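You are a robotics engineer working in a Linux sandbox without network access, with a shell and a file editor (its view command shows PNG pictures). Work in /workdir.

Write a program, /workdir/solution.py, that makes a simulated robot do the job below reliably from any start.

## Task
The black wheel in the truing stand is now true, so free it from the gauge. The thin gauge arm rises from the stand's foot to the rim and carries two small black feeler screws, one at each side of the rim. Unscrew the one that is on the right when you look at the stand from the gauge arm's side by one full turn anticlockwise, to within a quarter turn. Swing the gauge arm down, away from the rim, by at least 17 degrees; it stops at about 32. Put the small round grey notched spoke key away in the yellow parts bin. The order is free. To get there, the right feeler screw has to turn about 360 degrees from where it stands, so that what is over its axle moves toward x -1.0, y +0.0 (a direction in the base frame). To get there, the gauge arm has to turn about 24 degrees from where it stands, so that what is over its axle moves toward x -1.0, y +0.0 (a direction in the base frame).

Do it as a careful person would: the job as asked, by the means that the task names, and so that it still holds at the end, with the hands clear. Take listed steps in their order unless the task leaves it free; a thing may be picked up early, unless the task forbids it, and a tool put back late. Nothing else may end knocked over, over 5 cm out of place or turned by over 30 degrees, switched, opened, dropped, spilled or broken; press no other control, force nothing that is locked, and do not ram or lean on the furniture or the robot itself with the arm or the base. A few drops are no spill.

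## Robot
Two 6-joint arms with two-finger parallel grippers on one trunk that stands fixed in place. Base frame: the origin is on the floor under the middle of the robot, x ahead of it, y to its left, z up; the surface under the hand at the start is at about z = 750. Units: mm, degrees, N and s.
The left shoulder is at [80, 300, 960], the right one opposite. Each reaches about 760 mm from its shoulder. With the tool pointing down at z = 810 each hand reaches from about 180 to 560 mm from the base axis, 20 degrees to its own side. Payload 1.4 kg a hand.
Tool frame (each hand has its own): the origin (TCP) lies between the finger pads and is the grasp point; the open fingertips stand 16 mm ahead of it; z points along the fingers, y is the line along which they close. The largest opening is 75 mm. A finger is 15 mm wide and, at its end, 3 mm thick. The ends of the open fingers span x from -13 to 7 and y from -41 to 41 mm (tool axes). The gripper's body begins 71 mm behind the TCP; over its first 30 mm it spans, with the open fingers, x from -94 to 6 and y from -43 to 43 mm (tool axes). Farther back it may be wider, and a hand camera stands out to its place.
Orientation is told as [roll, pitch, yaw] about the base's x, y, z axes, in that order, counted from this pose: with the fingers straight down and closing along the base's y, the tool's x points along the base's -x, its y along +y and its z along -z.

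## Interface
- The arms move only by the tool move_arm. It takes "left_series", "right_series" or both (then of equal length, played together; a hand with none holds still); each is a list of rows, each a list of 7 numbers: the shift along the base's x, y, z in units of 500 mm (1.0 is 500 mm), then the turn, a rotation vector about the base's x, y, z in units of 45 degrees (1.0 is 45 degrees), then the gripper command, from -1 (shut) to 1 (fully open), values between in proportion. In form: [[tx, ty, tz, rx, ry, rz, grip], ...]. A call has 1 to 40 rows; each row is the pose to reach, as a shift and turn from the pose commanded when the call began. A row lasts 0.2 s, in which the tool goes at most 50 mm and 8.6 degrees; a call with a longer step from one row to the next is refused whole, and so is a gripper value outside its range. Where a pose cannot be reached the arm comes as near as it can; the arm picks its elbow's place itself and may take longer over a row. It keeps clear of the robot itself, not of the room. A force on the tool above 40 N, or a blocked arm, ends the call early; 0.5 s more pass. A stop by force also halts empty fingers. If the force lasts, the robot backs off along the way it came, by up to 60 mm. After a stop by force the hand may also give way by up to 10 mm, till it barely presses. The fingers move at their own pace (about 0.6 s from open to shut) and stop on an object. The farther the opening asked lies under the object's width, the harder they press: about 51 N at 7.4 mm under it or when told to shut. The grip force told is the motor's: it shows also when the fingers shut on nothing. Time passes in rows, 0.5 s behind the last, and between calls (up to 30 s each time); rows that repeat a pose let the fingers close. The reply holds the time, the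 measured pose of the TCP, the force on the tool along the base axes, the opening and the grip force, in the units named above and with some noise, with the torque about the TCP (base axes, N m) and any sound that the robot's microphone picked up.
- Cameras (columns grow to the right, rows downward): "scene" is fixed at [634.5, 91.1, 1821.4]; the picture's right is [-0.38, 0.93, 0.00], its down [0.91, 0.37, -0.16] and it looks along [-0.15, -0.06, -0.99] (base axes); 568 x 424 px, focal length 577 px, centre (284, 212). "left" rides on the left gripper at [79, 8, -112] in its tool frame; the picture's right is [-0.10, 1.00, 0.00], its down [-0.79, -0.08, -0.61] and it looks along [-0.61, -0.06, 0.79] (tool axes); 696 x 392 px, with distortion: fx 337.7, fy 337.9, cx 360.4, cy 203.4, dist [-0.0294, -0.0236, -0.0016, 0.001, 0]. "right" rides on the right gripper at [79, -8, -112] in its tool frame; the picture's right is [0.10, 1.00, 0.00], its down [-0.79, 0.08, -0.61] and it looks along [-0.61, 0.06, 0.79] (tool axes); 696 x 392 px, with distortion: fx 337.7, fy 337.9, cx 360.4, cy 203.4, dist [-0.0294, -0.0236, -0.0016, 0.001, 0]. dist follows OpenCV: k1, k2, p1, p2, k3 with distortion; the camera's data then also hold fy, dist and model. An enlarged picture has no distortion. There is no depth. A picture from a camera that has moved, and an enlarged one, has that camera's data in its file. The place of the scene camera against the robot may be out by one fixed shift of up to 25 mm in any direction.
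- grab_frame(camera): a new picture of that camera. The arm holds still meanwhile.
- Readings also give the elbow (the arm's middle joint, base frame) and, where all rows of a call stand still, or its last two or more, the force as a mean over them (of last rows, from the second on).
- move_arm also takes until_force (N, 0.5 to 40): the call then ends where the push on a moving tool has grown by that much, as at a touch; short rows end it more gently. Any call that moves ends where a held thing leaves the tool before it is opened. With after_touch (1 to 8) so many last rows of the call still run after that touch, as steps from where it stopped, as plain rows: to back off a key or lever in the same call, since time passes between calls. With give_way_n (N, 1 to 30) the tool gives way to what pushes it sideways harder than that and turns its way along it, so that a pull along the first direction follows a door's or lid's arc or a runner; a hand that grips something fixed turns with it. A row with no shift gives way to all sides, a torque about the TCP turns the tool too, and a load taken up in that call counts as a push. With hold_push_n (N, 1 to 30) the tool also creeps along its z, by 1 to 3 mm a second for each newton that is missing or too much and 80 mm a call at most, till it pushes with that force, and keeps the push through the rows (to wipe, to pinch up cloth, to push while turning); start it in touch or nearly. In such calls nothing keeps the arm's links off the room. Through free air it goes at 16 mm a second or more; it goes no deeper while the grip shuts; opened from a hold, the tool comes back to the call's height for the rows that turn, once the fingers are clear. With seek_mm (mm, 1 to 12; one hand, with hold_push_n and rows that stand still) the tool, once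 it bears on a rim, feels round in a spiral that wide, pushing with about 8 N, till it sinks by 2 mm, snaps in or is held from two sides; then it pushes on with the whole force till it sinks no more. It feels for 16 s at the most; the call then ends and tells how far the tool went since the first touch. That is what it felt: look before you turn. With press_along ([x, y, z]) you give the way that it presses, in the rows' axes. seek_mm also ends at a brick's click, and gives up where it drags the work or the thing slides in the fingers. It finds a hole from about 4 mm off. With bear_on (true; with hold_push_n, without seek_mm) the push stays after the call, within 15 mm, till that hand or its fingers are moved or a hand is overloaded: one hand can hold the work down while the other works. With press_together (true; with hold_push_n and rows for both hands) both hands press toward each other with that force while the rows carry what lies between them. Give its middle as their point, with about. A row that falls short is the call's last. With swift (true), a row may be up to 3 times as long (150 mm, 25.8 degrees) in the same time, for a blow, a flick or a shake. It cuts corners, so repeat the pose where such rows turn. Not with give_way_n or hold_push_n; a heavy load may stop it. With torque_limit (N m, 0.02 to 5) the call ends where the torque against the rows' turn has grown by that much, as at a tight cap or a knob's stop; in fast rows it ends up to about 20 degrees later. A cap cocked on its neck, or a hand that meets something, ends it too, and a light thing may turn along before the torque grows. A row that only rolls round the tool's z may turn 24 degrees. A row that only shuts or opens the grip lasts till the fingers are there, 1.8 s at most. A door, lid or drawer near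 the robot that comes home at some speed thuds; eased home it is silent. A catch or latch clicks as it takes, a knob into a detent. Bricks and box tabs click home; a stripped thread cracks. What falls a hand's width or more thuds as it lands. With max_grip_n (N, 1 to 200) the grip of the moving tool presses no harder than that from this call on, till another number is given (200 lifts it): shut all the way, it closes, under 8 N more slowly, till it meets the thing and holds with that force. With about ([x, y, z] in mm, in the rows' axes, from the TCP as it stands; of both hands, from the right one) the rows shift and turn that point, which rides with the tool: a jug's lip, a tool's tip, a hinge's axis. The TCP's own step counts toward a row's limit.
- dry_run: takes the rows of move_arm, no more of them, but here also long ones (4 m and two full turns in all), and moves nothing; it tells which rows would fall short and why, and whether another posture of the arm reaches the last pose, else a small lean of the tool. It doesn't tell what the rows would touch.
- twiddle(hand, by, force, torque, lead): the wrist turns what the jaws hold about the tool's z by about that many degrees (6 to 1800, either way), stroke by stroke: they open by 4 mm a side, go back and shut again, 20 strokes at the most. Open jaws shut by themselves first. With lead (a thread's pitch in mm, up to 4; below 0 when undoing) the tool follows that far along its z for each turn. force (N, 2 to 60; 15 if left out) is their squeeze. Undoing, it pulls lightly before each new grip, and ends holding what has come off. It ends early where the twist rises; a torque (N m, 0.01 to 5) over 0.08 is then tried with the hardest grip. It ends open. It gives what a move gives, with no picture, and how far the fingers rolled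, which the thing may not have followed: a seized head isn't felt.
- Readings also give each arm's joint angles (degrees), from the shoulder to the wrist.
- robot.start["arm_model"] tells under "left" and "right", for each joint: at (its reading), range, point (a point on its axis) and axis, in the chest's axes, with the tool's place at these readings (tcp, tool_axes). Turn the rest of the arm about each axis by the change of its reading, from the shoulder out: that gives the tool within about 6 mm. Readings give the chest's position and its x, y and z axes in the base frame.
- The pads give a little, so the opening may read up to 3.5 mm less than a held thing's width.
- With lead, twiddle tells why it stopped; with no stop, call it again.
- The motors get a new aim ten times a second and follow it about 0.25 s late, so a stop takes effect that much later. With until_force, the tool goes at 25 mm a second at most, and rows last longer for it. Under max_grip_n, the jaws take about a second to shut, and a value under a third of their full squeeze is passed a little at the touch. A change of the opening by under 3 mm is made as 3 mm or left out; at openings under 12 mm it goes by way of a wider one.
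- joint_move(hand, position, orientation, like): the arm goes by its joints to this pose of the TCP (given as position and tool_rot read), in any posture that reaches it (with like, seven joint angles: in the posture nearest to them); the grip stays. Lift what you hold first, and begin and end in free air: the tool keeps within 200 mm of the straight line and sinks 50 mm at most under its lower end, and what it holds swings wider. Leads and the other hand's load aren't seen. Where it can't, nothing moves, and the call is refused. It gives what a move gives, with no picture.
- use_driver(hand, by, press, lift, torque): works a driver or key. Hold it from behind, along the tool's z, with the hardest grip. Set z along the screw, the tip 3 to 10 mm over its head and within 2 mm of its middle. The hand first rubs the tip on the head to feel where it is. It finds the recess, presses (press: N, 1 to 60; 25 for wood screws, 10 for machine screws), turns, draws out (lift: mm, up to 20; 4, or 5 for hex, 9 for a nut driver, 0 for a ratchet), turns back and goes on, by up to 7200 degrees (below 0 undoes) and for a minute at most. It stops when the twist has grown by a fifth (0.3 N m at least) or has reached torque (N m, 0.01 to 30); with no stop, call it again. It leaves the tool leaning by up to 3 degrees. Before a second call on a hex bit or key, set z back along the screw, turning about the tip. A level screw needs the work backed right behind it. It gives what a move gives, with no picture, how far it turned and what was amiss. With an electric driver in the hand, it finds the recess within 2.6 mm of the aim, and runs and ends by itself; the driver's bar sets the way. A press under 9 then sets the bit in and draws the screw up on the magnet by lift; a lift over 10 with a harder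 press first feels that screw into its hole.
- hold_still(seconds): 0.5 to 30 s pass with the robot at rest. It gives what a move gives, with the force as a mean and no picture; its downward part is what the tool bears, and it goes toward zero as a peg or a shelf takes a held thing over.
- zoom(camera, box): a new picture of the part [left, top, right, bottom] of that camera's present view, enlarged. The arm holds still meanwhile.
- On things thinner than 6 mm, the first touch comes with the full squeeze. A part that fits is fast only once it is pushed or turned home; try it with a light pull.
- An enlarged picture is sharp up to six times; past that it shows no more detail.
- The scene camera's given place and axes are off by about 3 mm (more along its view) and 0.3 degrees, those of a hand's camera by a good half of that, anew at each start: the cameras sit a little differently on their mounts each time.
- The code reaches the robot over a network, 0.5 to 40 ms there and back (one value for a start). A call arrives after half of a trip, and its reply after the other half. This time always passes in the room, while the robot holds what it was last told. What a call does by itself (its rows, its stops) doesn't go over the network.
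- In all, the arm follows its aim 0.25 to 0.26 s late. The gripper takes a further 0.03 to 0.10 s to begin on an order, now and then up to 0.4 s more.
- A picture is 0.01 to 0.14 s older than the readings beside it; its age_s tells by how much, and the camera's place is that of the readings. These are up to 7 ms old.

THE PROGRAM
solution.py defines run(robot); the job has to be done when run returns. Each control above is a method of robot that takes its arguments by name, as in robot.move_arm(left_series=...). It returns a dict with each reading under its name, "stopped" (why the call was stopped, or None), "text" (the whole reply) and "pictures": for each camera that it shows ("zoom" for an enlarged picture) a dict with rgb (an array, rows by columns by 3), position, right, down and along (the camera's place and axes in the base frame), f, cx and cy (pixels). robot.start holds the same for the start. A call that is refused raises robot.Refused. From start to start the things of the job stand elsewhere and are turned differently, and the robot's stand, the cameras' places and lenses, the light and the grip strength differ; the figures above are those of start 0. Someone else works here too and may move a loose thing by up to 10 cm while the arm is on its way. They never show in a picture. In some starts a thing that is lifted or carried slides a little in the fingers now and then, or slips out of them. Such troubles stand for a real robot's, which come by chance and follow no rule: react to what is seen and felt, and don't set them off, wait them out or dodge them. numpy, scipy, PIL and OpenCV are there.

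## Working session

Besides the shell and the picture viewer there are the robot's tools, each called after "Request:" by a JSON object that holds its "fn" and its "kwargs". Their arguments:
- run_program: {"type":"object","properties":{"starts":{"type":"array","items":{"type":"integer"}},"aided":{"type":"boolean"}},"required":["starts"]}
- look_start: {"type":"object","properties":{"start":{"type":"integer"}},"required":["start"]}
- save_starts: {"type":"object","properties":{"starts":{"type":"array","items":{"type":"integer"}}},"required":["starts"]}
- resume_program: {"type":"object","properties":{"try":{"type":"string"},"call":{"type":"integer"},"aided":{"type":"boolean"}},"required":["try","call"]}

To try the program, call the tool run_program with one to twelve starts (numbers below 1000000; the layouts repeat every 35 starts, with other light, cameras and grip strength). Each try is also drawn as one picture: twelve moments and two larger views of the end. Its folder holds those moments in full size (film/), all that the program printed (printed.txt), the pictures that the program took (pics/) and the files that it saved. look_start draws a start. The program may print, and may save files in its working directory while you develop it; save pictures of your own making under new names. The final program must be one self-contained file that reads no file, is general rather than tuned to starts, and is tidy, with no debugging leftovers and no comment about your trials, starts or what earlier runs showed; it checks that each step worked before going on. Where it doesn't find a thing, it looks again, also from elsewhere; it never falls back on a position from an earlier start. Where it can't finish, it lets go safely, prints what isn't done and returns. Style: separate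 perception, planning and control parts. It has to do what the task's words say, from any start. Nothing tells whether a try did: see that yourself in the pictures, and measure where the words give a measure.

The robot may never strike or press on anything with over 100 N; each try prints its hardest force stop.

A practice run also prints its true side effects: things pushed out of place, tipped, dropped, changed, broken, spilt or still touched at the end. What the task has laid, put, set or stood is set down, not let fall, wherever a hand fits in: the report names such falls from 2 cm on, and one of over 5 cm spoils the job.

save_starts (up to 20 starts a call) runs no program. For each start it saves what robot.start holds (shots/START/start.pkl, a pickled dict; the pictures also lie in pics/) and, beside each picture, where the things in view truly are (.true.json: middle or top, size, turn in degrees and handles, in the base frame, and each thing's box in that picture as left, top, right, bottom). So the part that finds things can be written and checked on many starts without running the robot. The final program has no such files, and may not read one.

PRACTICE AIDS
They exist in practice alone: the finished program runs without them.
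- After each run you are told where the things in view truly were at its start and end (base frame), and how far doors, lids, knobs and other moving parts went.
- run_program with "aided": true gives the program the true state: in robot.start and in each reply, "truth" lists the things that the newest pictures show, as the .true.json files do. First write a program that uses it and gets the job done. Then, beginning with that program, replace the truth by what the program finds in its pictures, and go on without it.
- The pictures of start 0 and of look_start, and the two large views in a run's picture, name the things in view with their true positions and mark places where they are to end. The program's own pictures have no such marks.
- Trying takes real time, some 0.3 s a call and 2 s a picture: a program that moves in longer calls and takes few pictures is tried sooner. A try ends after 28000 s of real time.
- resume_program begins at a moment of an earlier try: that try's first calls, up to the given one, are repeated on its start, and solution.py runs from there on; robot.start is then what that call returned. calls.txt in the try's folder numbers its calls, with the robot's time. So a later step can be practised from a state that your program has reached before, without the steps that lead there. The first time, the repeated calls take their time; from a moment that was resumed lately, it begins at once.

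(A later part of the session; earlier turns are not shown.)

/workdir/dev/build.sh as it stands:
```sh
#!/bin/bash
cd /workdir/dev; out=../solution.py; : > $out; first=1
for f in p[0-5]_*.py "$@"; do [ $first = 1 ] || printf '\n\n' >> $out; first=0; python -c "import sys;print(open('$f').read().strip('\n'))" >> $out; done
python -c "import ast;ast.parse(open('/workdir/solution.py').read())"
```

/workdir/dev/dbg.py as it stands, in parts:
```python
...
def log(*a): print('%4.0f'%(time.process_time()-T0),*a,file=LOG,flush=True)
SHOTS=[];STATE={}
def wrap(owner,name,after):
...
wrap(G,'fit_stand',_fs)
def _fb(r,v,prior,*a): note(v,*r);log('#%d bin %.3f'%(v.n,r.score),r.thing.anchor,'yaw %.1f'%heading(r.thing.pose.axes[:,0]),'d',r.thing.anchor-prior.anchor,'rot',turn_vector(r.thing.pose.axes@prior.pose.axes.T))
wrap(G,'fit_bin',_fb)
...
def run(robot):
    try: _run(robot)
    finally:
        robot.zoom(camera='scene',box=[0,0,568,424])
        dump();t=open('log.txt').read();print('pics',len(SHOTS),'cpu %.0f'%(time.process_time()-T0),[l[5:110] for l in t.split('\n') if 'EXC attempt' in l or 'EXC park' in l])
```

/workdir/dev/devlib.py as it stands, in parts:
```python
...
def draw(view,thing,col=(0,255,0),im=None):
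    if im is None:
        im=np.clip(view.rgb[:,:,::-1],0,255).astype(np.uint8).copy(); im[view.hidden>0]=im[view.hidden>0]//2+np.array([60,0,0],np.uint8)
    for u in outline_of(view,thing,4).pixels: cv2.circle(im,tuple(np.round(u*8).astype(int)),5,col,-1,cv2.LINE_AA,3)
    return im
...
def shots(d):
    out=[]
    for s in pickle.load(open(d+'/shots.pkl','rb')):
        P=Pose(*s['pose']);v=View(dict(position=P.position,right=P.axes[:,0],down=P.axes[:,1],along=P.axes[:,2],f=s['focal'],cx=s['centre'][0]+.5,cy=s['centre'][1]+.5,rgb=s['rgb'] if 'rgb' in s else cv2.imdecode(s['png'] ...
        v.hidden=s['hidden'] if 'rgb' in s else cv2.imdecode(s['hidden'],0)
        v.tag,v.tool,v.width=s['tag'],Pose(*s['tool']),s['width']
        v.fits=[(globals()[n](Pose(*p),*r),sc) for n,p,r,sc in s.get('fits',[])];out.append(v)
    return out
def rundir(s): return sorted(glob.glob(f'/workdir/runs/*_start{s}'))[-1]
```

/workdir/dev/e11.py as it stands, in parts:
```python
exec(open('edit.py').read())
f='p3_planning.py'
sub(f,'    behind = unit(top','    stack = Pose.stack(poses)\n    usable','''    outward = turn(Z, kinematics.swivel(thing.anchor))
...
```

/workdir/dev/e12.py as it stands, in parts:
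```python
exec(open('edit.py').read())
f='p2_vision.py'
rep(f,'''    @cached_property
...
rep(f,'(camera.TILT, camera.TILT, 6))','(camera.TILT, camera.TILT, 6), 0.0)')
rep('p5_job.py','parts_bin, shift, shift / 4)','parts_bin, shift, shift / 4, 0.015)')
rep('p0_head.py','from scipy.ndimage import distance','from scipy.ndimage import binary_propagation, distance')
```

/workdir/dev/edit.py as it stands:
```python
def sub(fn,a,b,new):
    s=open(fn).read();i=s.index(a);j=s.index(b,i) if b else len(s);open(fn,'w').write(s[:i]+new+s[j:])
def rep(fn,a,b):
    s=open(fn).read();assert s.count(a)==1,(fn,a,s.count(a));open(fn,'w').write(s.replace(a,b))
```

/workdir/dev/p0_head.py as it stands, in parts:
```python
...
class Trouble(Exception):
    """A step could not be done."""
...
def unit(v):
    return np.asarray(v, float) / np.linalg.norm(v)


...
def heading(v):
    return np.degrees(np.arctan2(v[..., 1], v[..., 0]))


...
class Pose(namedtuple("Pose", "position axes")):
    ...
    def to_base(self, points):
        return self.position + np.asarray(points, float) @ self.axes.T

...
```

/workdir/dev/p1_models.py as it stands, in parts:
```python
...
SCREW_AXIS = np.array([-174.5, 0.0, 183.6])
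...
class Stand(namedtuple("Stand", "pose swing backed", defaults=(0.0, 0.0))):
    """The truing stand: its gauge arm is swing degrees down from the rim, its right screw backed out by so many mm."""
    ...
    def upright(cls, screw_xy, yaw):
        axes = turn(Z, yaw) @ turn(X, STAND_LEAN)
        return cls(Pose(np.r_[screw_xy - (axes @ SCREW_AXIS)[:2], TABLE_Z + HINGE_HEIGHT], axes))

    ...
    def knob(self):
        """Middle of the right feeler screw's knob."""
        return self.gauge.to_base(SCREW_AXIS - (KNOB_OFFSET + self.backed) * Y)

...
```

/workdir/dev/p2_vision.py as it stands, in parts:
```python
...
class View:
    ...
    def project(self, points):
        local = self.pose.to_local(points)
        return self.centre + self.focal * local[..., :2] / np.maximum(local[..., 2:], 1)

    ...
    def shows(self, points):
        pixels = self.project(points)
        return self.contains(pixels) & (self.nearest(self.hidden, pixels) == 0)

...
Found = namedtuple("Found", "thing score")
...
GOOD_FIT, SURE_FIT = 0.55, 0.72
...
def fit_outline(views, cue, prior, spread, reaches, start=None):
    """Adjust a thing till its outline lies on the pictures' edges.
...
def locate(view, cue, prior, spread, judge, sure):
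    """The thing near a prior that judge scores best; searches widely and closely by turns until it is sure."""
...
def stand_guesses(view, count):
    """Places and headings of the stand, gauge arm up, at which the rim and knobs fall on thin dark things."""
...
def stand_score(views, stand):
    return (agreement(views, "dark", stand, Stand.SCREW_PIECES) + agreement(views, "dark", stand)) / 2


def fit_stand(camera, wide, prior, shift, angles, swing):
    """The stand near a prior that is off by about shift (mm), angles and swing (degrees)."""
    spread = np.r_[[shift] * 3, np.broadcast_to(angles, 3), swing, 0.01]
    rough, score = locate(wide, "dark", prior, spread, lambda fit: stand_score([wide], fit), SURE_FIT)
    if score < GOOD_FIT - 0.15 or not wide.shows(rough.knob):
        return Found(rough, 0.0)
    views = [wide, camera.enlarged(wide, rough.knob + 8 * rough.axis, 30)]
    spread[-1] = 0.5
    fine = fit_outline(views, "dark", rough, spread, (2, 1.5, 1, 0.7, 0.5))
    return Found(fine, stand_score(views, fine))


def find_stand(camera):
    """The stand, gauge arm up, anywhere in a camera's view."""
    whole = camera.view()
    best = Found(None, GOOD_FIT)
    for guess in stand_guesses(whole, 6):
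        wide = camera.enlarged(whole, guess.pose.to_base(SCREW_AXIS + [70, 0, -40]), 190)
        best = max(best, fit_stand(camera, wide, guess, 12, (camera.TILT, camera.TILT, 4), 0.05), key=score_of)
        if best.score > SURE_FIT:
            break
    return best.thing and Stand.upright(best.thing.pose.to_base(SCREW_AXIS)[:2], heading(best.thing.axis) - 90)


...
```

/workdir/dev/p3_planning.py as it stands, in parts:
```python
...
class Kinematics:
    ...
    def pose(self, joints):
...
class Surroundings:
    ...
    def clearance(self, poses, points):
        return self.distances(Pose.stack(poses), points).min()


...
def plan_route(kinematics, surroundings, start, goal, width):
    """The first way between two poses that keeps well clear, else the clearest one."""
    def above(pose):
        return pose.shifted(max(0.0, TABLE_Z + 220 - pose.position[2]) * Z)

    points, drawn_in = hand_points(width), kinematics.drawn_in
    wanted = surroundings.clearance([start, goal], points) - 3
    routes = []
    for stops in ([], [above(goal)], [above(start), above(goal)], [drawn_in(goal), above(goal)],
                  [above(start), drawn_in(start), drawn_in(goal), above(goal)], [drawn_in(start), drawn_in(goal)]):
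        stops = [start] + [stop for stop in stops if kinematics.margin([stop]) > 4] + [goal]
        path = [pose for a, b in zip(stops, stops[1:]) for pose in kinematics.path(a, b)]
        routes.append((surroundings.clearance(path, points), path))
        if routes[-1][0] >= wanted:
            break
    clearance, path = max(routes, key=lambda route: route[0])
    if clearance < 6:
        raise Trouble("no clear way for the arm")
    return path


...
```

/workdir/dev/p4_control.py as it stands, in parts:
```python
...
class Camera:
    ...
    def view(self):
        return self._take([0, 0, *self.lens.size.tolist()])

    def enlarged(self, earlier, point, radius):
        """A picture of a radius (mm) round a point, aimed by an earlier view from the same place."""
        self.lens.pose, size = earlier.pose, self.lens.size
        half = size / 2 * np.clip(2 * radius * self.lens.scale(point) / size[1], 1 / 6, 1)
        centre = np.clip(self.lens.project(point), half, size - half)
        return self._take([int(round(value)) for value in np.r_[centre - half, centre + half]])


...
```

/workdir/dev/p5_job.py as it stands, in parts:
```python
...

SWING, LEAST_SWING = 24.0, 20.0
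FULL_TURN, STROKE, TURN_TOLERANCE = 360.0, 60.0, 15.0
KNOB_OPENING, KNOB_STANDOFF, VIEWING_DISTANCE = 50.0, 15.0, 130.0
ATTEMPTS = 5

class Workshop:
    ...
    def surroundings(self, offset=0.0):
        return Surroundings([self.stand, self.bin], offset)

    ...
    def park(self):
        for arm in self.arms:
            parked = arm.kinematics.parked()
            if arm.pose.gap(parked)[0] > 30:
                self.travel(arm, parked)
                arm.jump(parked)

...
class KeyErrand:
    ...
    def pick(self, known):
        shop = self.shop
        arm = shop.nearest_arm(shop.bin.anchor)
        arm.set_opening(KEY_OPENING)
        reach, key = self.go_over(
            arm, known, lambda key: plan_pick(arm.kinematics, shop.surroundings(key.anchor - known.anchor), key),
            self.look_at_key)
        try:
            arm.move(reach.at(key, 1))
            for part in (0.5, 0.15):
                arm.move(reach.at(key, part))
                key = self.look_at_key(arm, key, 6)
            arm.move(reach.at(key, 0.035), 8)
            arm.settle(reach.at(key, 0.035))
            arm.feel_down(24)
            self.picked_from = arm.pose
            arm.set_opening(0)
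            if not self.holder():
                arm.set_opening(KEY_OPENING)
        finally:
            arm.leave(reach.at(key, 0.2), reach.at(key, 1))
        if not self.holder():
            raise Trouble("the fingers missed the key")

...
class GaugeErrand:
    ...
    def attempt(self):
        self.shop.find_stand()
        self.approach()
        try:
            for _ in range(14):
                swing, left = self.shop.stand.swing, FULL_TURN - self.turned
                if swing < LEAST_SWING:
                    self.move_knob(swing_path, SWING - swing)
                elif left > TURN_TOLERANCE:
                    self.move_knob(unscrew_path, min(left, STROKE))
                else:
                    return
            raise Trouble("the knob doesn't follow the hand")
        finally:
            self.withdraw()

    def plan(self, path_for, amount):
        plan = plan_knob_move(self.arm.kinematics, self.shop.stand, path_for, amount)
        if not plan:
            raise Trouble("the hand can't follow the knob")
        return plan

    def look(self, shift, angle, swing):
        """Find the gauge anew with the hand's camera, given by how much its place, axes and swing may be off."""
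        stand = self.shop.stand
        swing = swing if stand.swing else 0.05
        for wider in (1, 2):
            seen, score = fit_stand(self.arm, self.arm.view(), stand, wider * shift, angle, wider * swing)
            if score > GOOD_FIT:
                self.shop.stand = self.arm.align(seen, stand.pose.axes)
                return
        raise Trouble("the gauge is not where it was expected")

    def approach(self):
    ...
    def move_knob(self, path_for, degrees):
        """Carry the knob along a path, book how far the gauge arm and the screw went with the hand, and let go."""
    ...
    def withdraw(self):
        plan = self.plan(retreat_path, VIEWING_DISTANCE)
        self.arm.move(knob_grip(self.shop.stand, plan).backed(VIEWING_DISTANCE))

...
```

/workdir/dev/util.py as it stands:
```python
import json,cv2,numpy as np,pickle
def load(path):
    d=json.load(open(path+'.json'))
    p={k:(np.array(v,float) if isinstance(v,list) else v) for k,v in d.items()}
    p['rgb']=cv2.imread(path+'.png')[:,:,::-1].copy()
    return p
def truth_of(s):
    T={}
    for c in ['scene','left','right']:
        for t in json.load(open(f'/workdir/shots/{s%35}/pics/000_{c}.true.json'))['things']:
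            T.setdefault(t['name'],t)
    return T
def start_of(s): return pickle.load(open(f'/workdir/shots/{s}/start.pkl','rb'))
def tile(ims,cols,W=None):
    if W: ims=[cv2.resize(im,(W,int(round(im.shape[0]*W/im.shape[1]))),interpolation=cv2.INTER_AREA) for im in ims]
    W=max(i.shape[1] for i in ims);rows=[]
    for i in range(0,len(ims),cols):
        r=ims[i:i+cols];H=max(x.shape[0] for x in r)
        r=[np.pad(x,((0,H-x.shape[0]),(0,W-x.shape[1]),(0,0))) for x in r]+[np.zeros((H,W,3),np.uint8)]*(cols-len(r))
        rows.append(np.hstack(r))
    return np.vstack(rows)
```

View /workdir/dev/t.png

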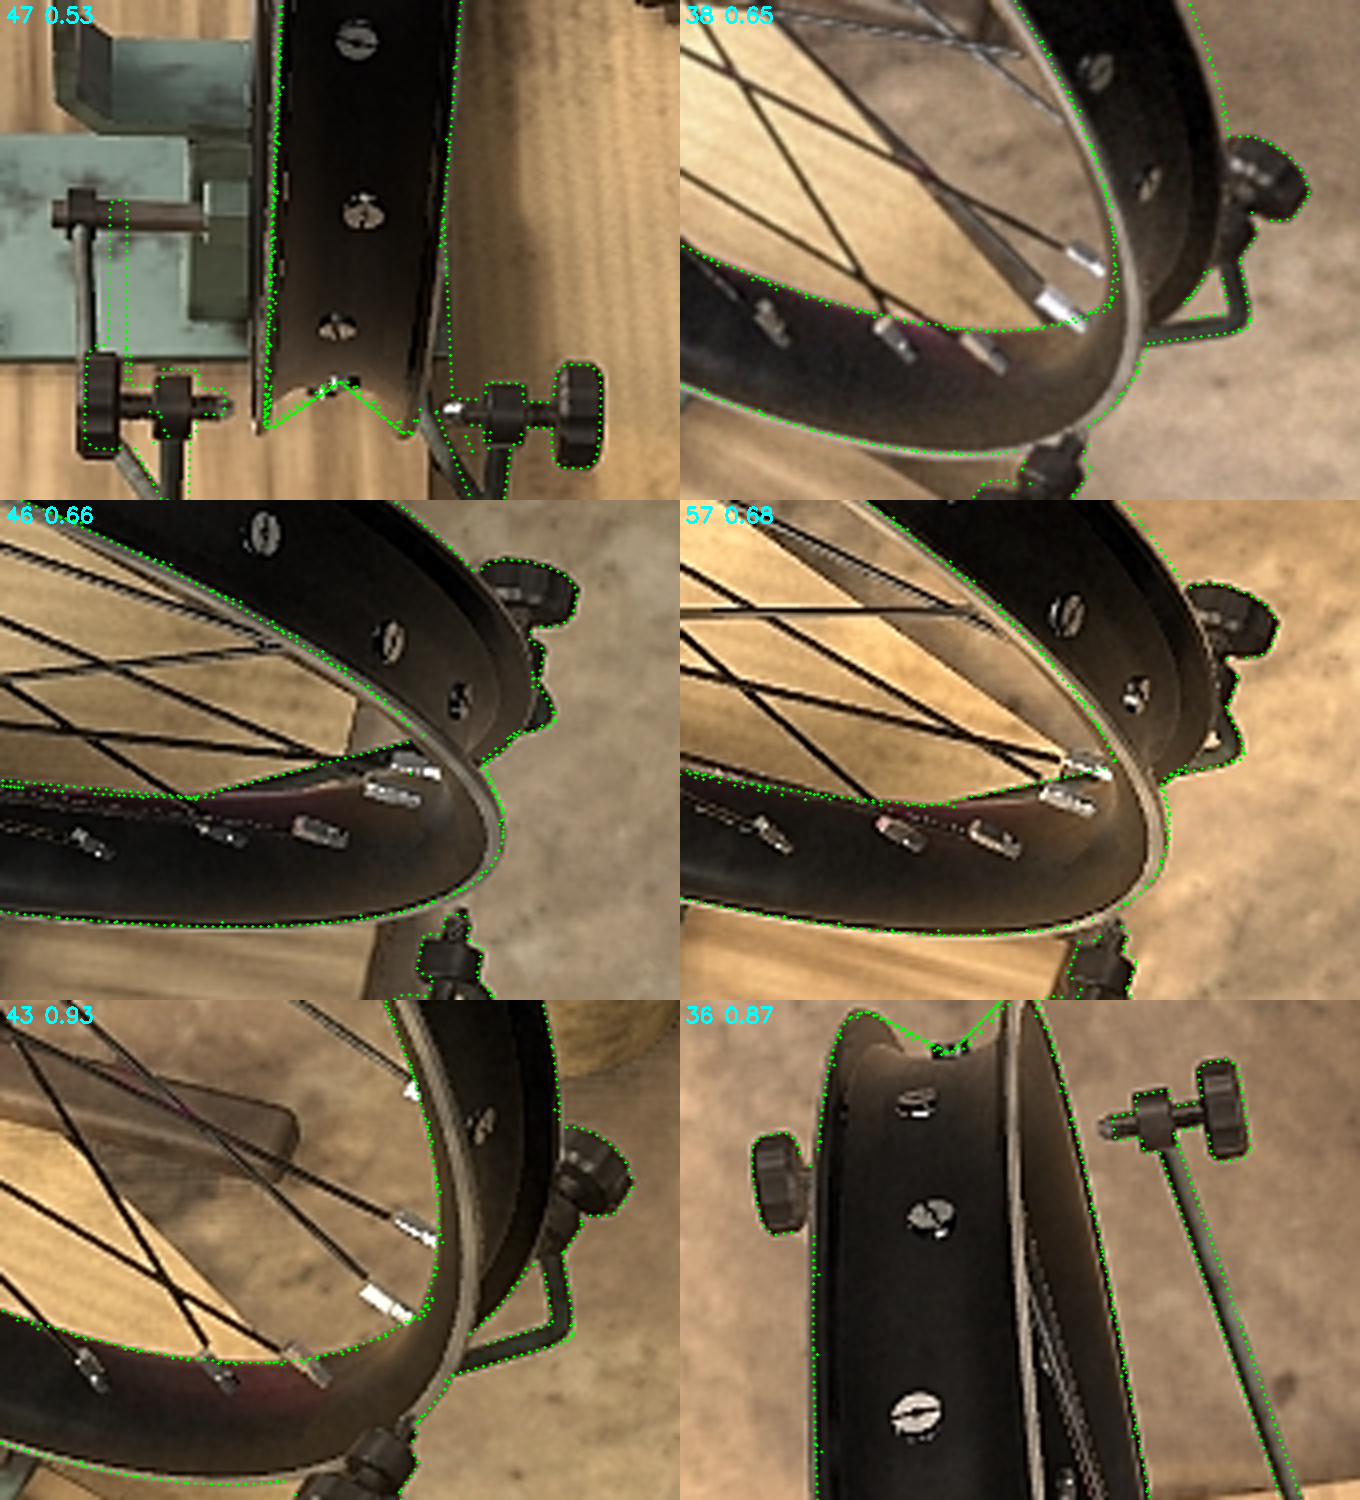

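```bash
cd /workdir/dev; cat > t_jit.py <<'E'
exec(open('/workdir/dev/devlib.py').read())
for s in (47,38,46,57,51,42,49,62,41,43):
    V=shots(rundir(s));i=[k for k,v in enumerate(V) if v.fits and v.fits[0][1]>.4][0];views=V[i:i+2];th,sc=views[0].fits[0]
    spread=np.r_[[12]*3,.3,.3,4,.05,.5]
    t=time.time();out=[]
    ray=unit(th.knob-views[0].pose.position)
    for d,y in product((-14,0,14),(-2,0,2)):
        st=np.r_[d*ray,0,0,y,0,0]
        f=fit_outline(views,'dark',th,spread,(2,1.5,1,.7,.5),st);out.append((round(float(stand_score(views,f)),2),d,y,round(f.knob[2]),round(heading(f.axis)-90,1)))
    print(s,'%.2f'%sc,'%.1fs'%(time.time()-t),sorted(out)[::-1][:4])
E
python t_jit.py
```

```text
47 0.53 0.6s [(0.73, 0, 2, 1033, np.float64(-0.2)), (0.73, -14, 2, 1032, np.float64(-0.3)), (0.62, 14, 2, 1012, np.float64(-0.1)), (0.6, 0, 0, 1012, np.float64(-1.8))]
38 0.65 0.6s [(0.65, -14, 0, 1015, np.float64(0.5)), (0.64, 0, 0, 1002, np.float64(0.7)), (0.62, 14, 0, 998, np.float64(0.7)), (0.45, 0, 2, 1002, np.float64(2.6))]
46 0.66 0.7s [(0.74, -14, 0, 1011, np.float64(-0.2)), (0.71, 14, 0, 1003, np.float64(-0.2)), (0.7, 0, 0, 1005, np.float64(-0.2)), (0.48, 14, 2, 989, np.float64(1.8))]
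57 0.68 0.8s [(0.76, -14, 0, 1014, np.float64(-0.3)), (0.66, 14, 0, 999, np.float64(0.1)), (0.66, 0, 0, 1006, np.float64(-0.1)), (0.47, 14, 2, 992, np.float64(1.7))]
51 0.70 0.7s [(0.8, -14, 0, 998, np.float64(-0.2)), (0.77, 14, 0, 996, np.float64(-0.2)), (0.77, 0, 0, 997, np.float64(-0.2)), (0.52, -14, -2, 1012, np.float64(-1.7))]
42 0.68 0.7s [(0.76, -14, 0, 1024, np.float64(-0.2)), (0.68, 0, 0, 1009, np.float64(-0.0)), (0.67, 14, 0, 1004, np.float64(0.1)), (0.42, -14, 2, 1023, np.float64(1.9))]
49 0.73 0.7s [(0.8, -14, 0, 1035, np.float64(-0.2)), (0.73, 0, 0, 1026, np.float64(0.1)), (0.69, 14, 0, 1020, np.float64(0.2)), (0.45, 14, 2, 1016, np.float64(1.9))]
62 0.65 0.7s [(0.7, -14, 0, 1023, np.float64(-0.1)), (0.66, 14, 0, 1005, np.float64(0.1)), (0.66, 0, 0, 1012, np.float64(-0.0)), (0.43, -14, -2, 1020, np.float64(-1.9))]
41 0.67 0.7s [(0.7, -14, 0, 1023, np.float64(-0.1)), (0.68, 0, 0, 1014, np.float64(0.1)), (0.65, 14, 0, 1012, np.float64(0.2)), (0.45, 14, 2, 1001, np.float64(1.9))]
43 0.93 0.6s [(0.93, 0, 0, 1024, np.float64(-0.0)), (0.92, 14, 0, 1022, np.float64(-0.1)), (0.92, -14, 0, 1025, np.float64(-0.0)), (0.64, 0, 2, 1031, np.float64(1.2))]
```

```bash
cd /workdir/dev; cat edit.py; cat > t_end.py <<'E'
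exec(open('/workdir/dev/devlib.py').read())
ims=[]
for d in sorted(glob.glob('/workdir/runs/01[67]_start*')):
    V=shots(d);v=V[-1];st=[f for u in V for f in u.fits if isinstance(f[0],Stand)][-1][0]
    prior=Stand.upright(st.pose.to_base(SCREW_AXIS)[:2],heading(st.axis)-90)._replace(swing=st.swing)
    t=time.time();fit,sc=locate(v,'dark',prior,np.r_[[16]*3,.3,.3,2,6,.01],lambda f:stand_score([v],f),SURE_FIT)
    print(d[-11:],'hand swing %.1f'%st.swing,'scene %.1f score %.2f'%(fit.swing,sc),'%.1fs'%(time.time()-t),fit.knob-prior.knob)
    c=v.project(fit.knob);x0,y0=np.clip(c-60,0,[568-120,424-120]).astype(int)
    ims.append(cv2.resize(draw(v,fit)[y0:y0+120,x0:x0+120],None,fx=2.5,fy=2.5,interpolation=cv2.INTER_CUBIC))
cv2.imwrite('t.png',tile(ims,5))
E
python t_end.py
```

```text
def sub(fn,a,b,new):
    s=open(fn).read();i=s.index(a);j=s.index(b,i) if b else len(s);open(fn,'w').write(s[:i]+new+s[j:])
def rep(fn,a,b):
    s=open(fn).read();assert s.count(a)==1,(fn,a,s.count(a));open(fn,'w').write(s.replace(a,b))
016_start57 hand swing 21.1 scene 20.1 score 0.71 1.5s [-0.9 -1.8  7.1]
016_start66 hand swing 25.4 scene 26.7 score 0.74 0.4s [-6.8  1.   6.3]
016_start83 hand swing 23.6 scene 22.3 score 0.63 1.5s [23.4 10.8 12.8]
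016_start85 hand swing 27.2 scene 28.6 score 0.72 0.3s [-4.9  1.5 16.4]
016_start87 hand swing 22.6 scene 21.2 score 0.68 1.3s [23.9  7.   1.5]
017_start36 hand swing 23.6 scene 24.3 score 0.78 0.3s [-4.2 -1.1 -0.4]
017_start38 hand swing 24.2 scene 26.6 score 0.76 0.3s [ -0.5   0.2 -16.6]
017_start42 hand swing 24.6 scene 24.6 score 0.72 1.2s [-0.5  0.5 10.5]
017_start43 hand swing 26.7 scene 27.0 score 0.77 0.3s [-2.8  3.   9.2]
017_start45 hand swing 24.7 scene 24.9 score 0.76 0.3s [ 0.7 -5.9 -5.5]
017_start46 hand swing 23.7 scene 25.3 score 0.75 0.3s [-6.6  0.5  3.2]
017_start47 hand swing 23.3 scene 22.6 score 0.79 0.3s [-1.9 -0.9 -6.9]
017_start49 hand swing 22.1 scene 22.2 score 0.80 0.3s [ -4.7  -1.7 -13.3]
017_start51 hand swing 23.8 scene 24.0 score 0.83 0.7s [-2.5 -1.9 23.1]
017_start57 hand swing 24.5 scene 23.1 score 0.70 1.3s [-1.8 -2.5  7.3]
```

View /workdir/dev/t.png

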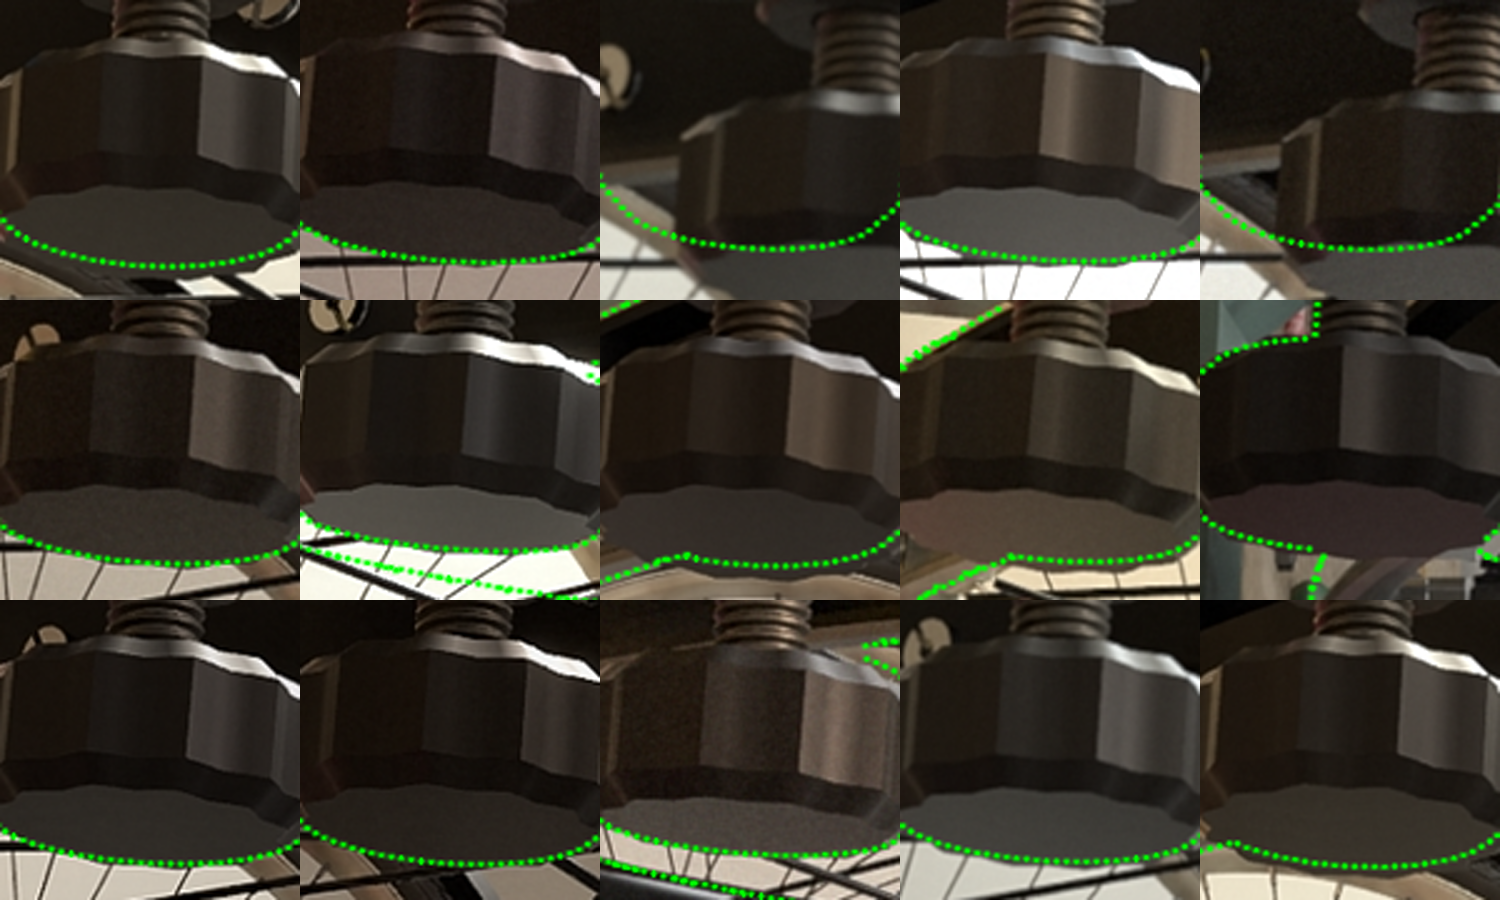

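```bash
cd /workdir/dev; ls ../runs/017_start47/pics | tail -4; sed -i "s#v=V\[-1\];#v=View(load(sorted(glob.glob(d+'/pics/*.png'))[-1][:-4]));#" t_end.py; python t_end.py
```

```text
218_zoom.json
218_zoom.png
223_zoom.json
223_zoom.png
016_start57 hand swing 21.1 scene 21.8 score 0.85 0.3s [  6.  -14.5  -2.7]
016_start66 hand swing 25.4 scene 26.0 score 0.85 0.3s [-11.7  -0.5  -5.4]
016_start83 hand swing 23.6 scene 23.8 score 0.84 0.3s [-8.3  5.8  2.5]
016_start85 hand swing 27.2 scene 28.0 score 0.94 0.3s [ 9.7 15.8 -7.5]
016_start87 hand swing 22.6 scene 23.7 score 0.93 0.3s [ 8.9 -7.4 -9.3]
017_start36 hand swing 23.6 scene 24.5 score 0.93 0.3s [-17.6   1.1   4.6]
017_start38 hand swing 24.2 scene 24.4 score 0.86 0.3s [-8.1 -2.6 -0.4]
017_start42 hand swing 24.6 scene 25.1 score 0.83 0.3s [-5.   2.5 -0.7]
017_start43 hand swing 26.7 scene 26.9 score 0.92 0.3s [ 4.7 -9.1 -0.6]
017_start45 hand swing 24.7 scene 25.1 score 0.84 0.3s [12.   2.4 -7.8]
017_start46 hand swing 23.7 scene 24.5 score 0.85 0.3s [-11.9 -12.8  -6.3]
017_start47 hand swing 23.3 scene 21.3 score 0.38 1.3s [17.9  1.8  1.5]
017_start49 hand swing 22.1 scene 22.4 score 0.84 0.3s [-30.8 -11.7   8.1]
017_start51 hand swing 23.8 scene 25.3 score 0.88 0.3s [26.9 15.3 -9. ]
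017_start57 hand swing 24.5 scene 25.0 score 0.89 0.3s [  6.1 -15.3  -2.5]
```

View /workdir/dev/t.png

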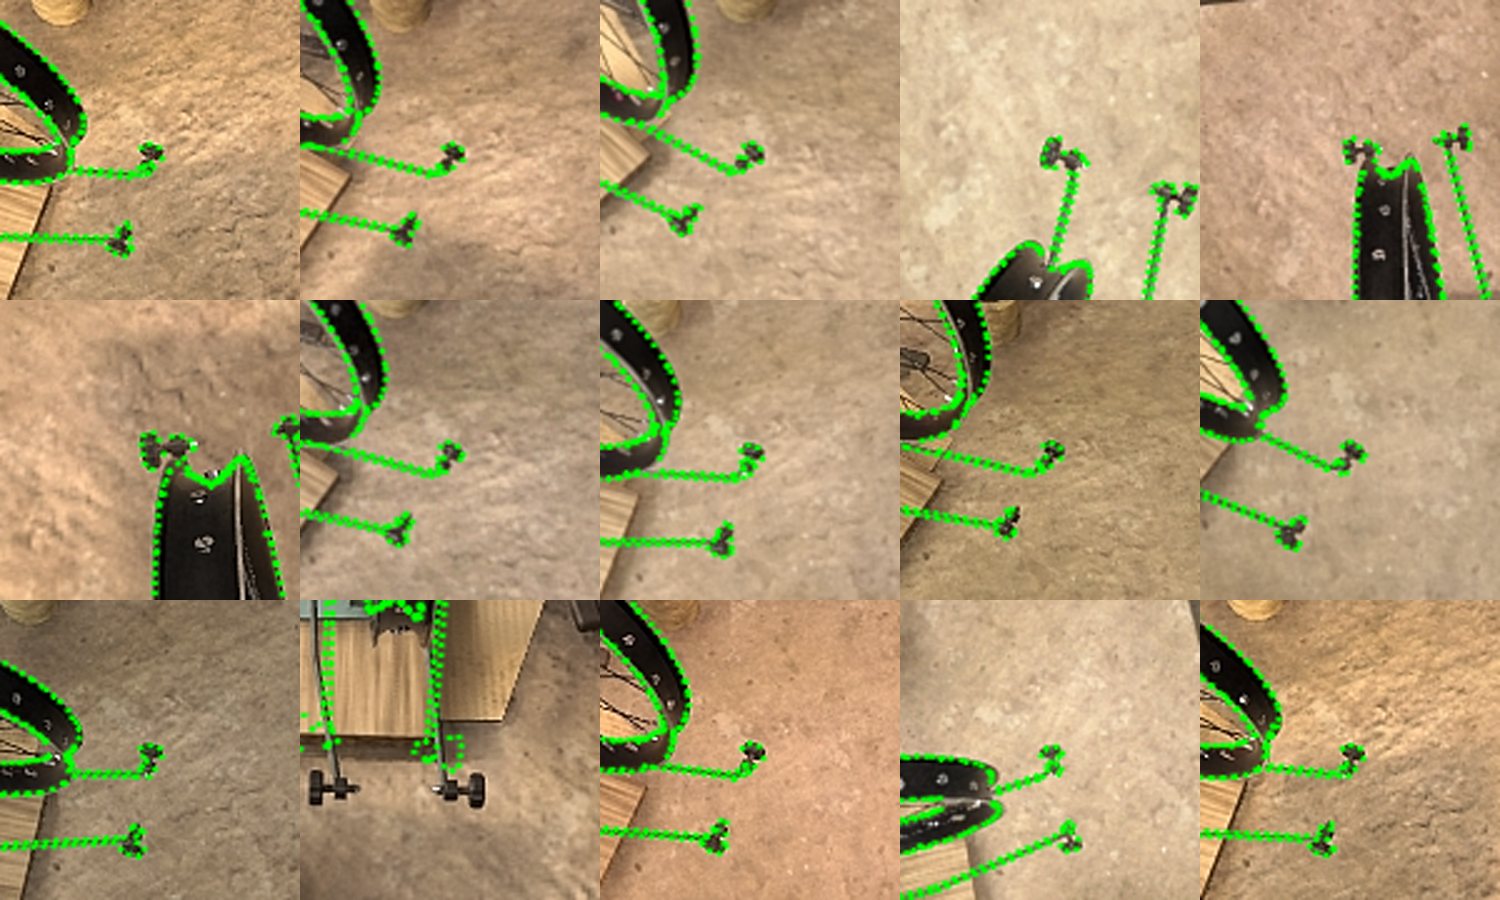

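```bash
cd /workdir/dev; mkdir -p old/v17; cp p[0-5]_*.py old/v17/; cat > /tmp/e.py <<'E'
exec(open('edit.py').read())
sub('p2_vision.py','def fit_stand(','def find_stand(','''def stand_near(view, prior, spread):
    return locate(view, "dark", prior, spread, lambda fit: stand_score([view], fit), SURE_FIT)


def stand_spread(shift, angles, swing):
    """For a stand that is off by about shift (mm), angles and swing (degrees)."""
    return np.r_[[shift] * 3, np.broadcast_to(angles, 3), swing, 0.5]


def fit_stand(camera, wide, prior, spread):
    """The stand near a prior, made exact with an enlarged picture of the knob."""
    rough, score = stand_near(wide, prior, spread)
    best = Found(rough, 0.0)
    if score < GOOD_FIT - 0.15 or not wide.shows(rough.knob):
        return best
    views = [wide, camera.enlarged(wide, rough.knob + 8 * rough.axis, 30)]
    sight = unit(rough.knob - wide.pose.position)
    for yaw, farther in product((0, -2, 2), (0, -spread[0], spread[0])):
        start = np.r_[farther * sight, yaw * Z, 0, 0]
        fine = fit_outline(views, "dark", rough, spread, (2, 1.5, 1, 0.7, 0.5), start)
        best = max(best, Found(fine, stand_score(views, fine)), key=score_of)
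        if best.score > SURE_FIT:
            break
    return best


''')
rep('p2_vision.py','''def stand_near(view, prior, spread):
    return locate(view, "dark", prior, spread, lambda fit: stand_score([view], fit), SURE_FIT)


def stand_spread(shift, angles, swing):
    """For a stand that is off by about shift (mm), angles and swing (degrees)."""
    return np.r_[[shift] * 3, np.broadcast_to(angles, 3), swing, 0.5]
''','''def stand_spread(shift, angles, swing):
    """The uncertainty of a stand that is off by about shift (mm), angles and swing (degrees)."""
    return np.r_[[shift] * 3, np.broadcast_to(angles, 3), swing, 0.5]


def stand_near(view, prior, spread):
    return locate(view, "dark", prior, np.r_[spread[:-1], 0.01], lambda fit: stand_score([view], fit), SURE_FIT)
''')
rep('p2_vision.py','''    best = Found(None, GOOD_FIT)
    for guess in stand_guesses(whole, 6):
        wide = camera.enlarged(whole, guess.pose.to_base(SCREW_AXIS + [70, 0, -40]), 190)
        best = max(best, fit_stand(camera, wide, guess, 12, (camera.TILT, camera.TILT, 4), 0.05), key=score_of)
''','''    best, spread = Found(None, GOOD_FIT), stand_spread(12, (camera.TILT, camera.TILT, 4), 0.05)
    for guess in stand_guesses(whole, 6):
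        wide = camera.enlarged(whole, guess.pose.to_base(SCREW_AXIS + [70, 0, -40]), 190)
        best = max(best, fit_stand(camera, wide, guess, spread), key=score_of)
''')
rep('p5_job.py','''            seen, score = fit_stand(self.arm, self.arm.view(), stand, wider * shift, angle, wider * swing)
''','''            spread = stand_spread(wider * shift, angle, wider * swing)
            seen, score = fit_stand(self.arm, self.arm.view(), stand, spread)
''')
rep('p3_planning.py','''    if clearance < 6:
''','''    if clearance < min(6, surroundings.clearance([start], points) - 1):
''')
rep('p5_job.py','SWING, LEAST_SWING = 24.0, 20.0','SWING, LEAST_SWING, ASKED_SWING = 24.0, 20.0, 17.0')
sub('p5_job.py','''        self.approach()
        try:''','    def plan(self','''        self.approach()
        try:
            self.work()
        finally:
            self.withdraw()
        self.confirm()

    def work(self):
        for _ in range(MOST_GRIPS):
            swing, left = self.shop.stand.swing, FULL_TURN - self.turned
            if swing < LEAST_SWING:
                self.move_knob(swing_path, SWING - swing)
            elif left > TURN_TOLERANCE:
                self.move_knob(unscrew_path, min(left, STROKE))
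            else:
                return
        raise Trouble("the knob doesn't follow the hand")

    def confirm(self):
        """See from above that the gauge arm stays down with the hands clear."""
        shop = self.shop
        shop.park()
        seen, score = stand_near(shop.scene.view(), shop.stand, stand_spread(16, (0.3, 0.3, 2), 8))
        if score > SURE_FIT and seen.swing < ASKED_SWING:
            shop.stand = seen
            raise Trouble("the gauge arm didn't stay down")

''')
rep('p5_job.py','ATTEMPTS = 5','ATTEMPTS, MOST_GRIPS = 5, 14')
rep('p5_job.py','raise Trouble("the fingers missed the key")','raise Trouble("the key didn\'t come up with the fingers")')
rep('dbg.py',"        robot.zoom(camera='scene',box=[0,0,568,424])\n","        if SHOTS[-1]['tag']!='scene': robot.zoom(camera='scene',box=[0,0,568,424])\n")
rep('dbg.py',"def _fb(","wrap(G,'stand_near',lambda r,v,*a:v.cam.name=='scene' and a[0].swing>5 and log('confirm %.2f swing %.1f'%(r.score,r.thing.swing)))\ndef _fb(")
E
python /tmp/e.py && ./build.sh dbg.py && echo ok
```

```text
ok
```

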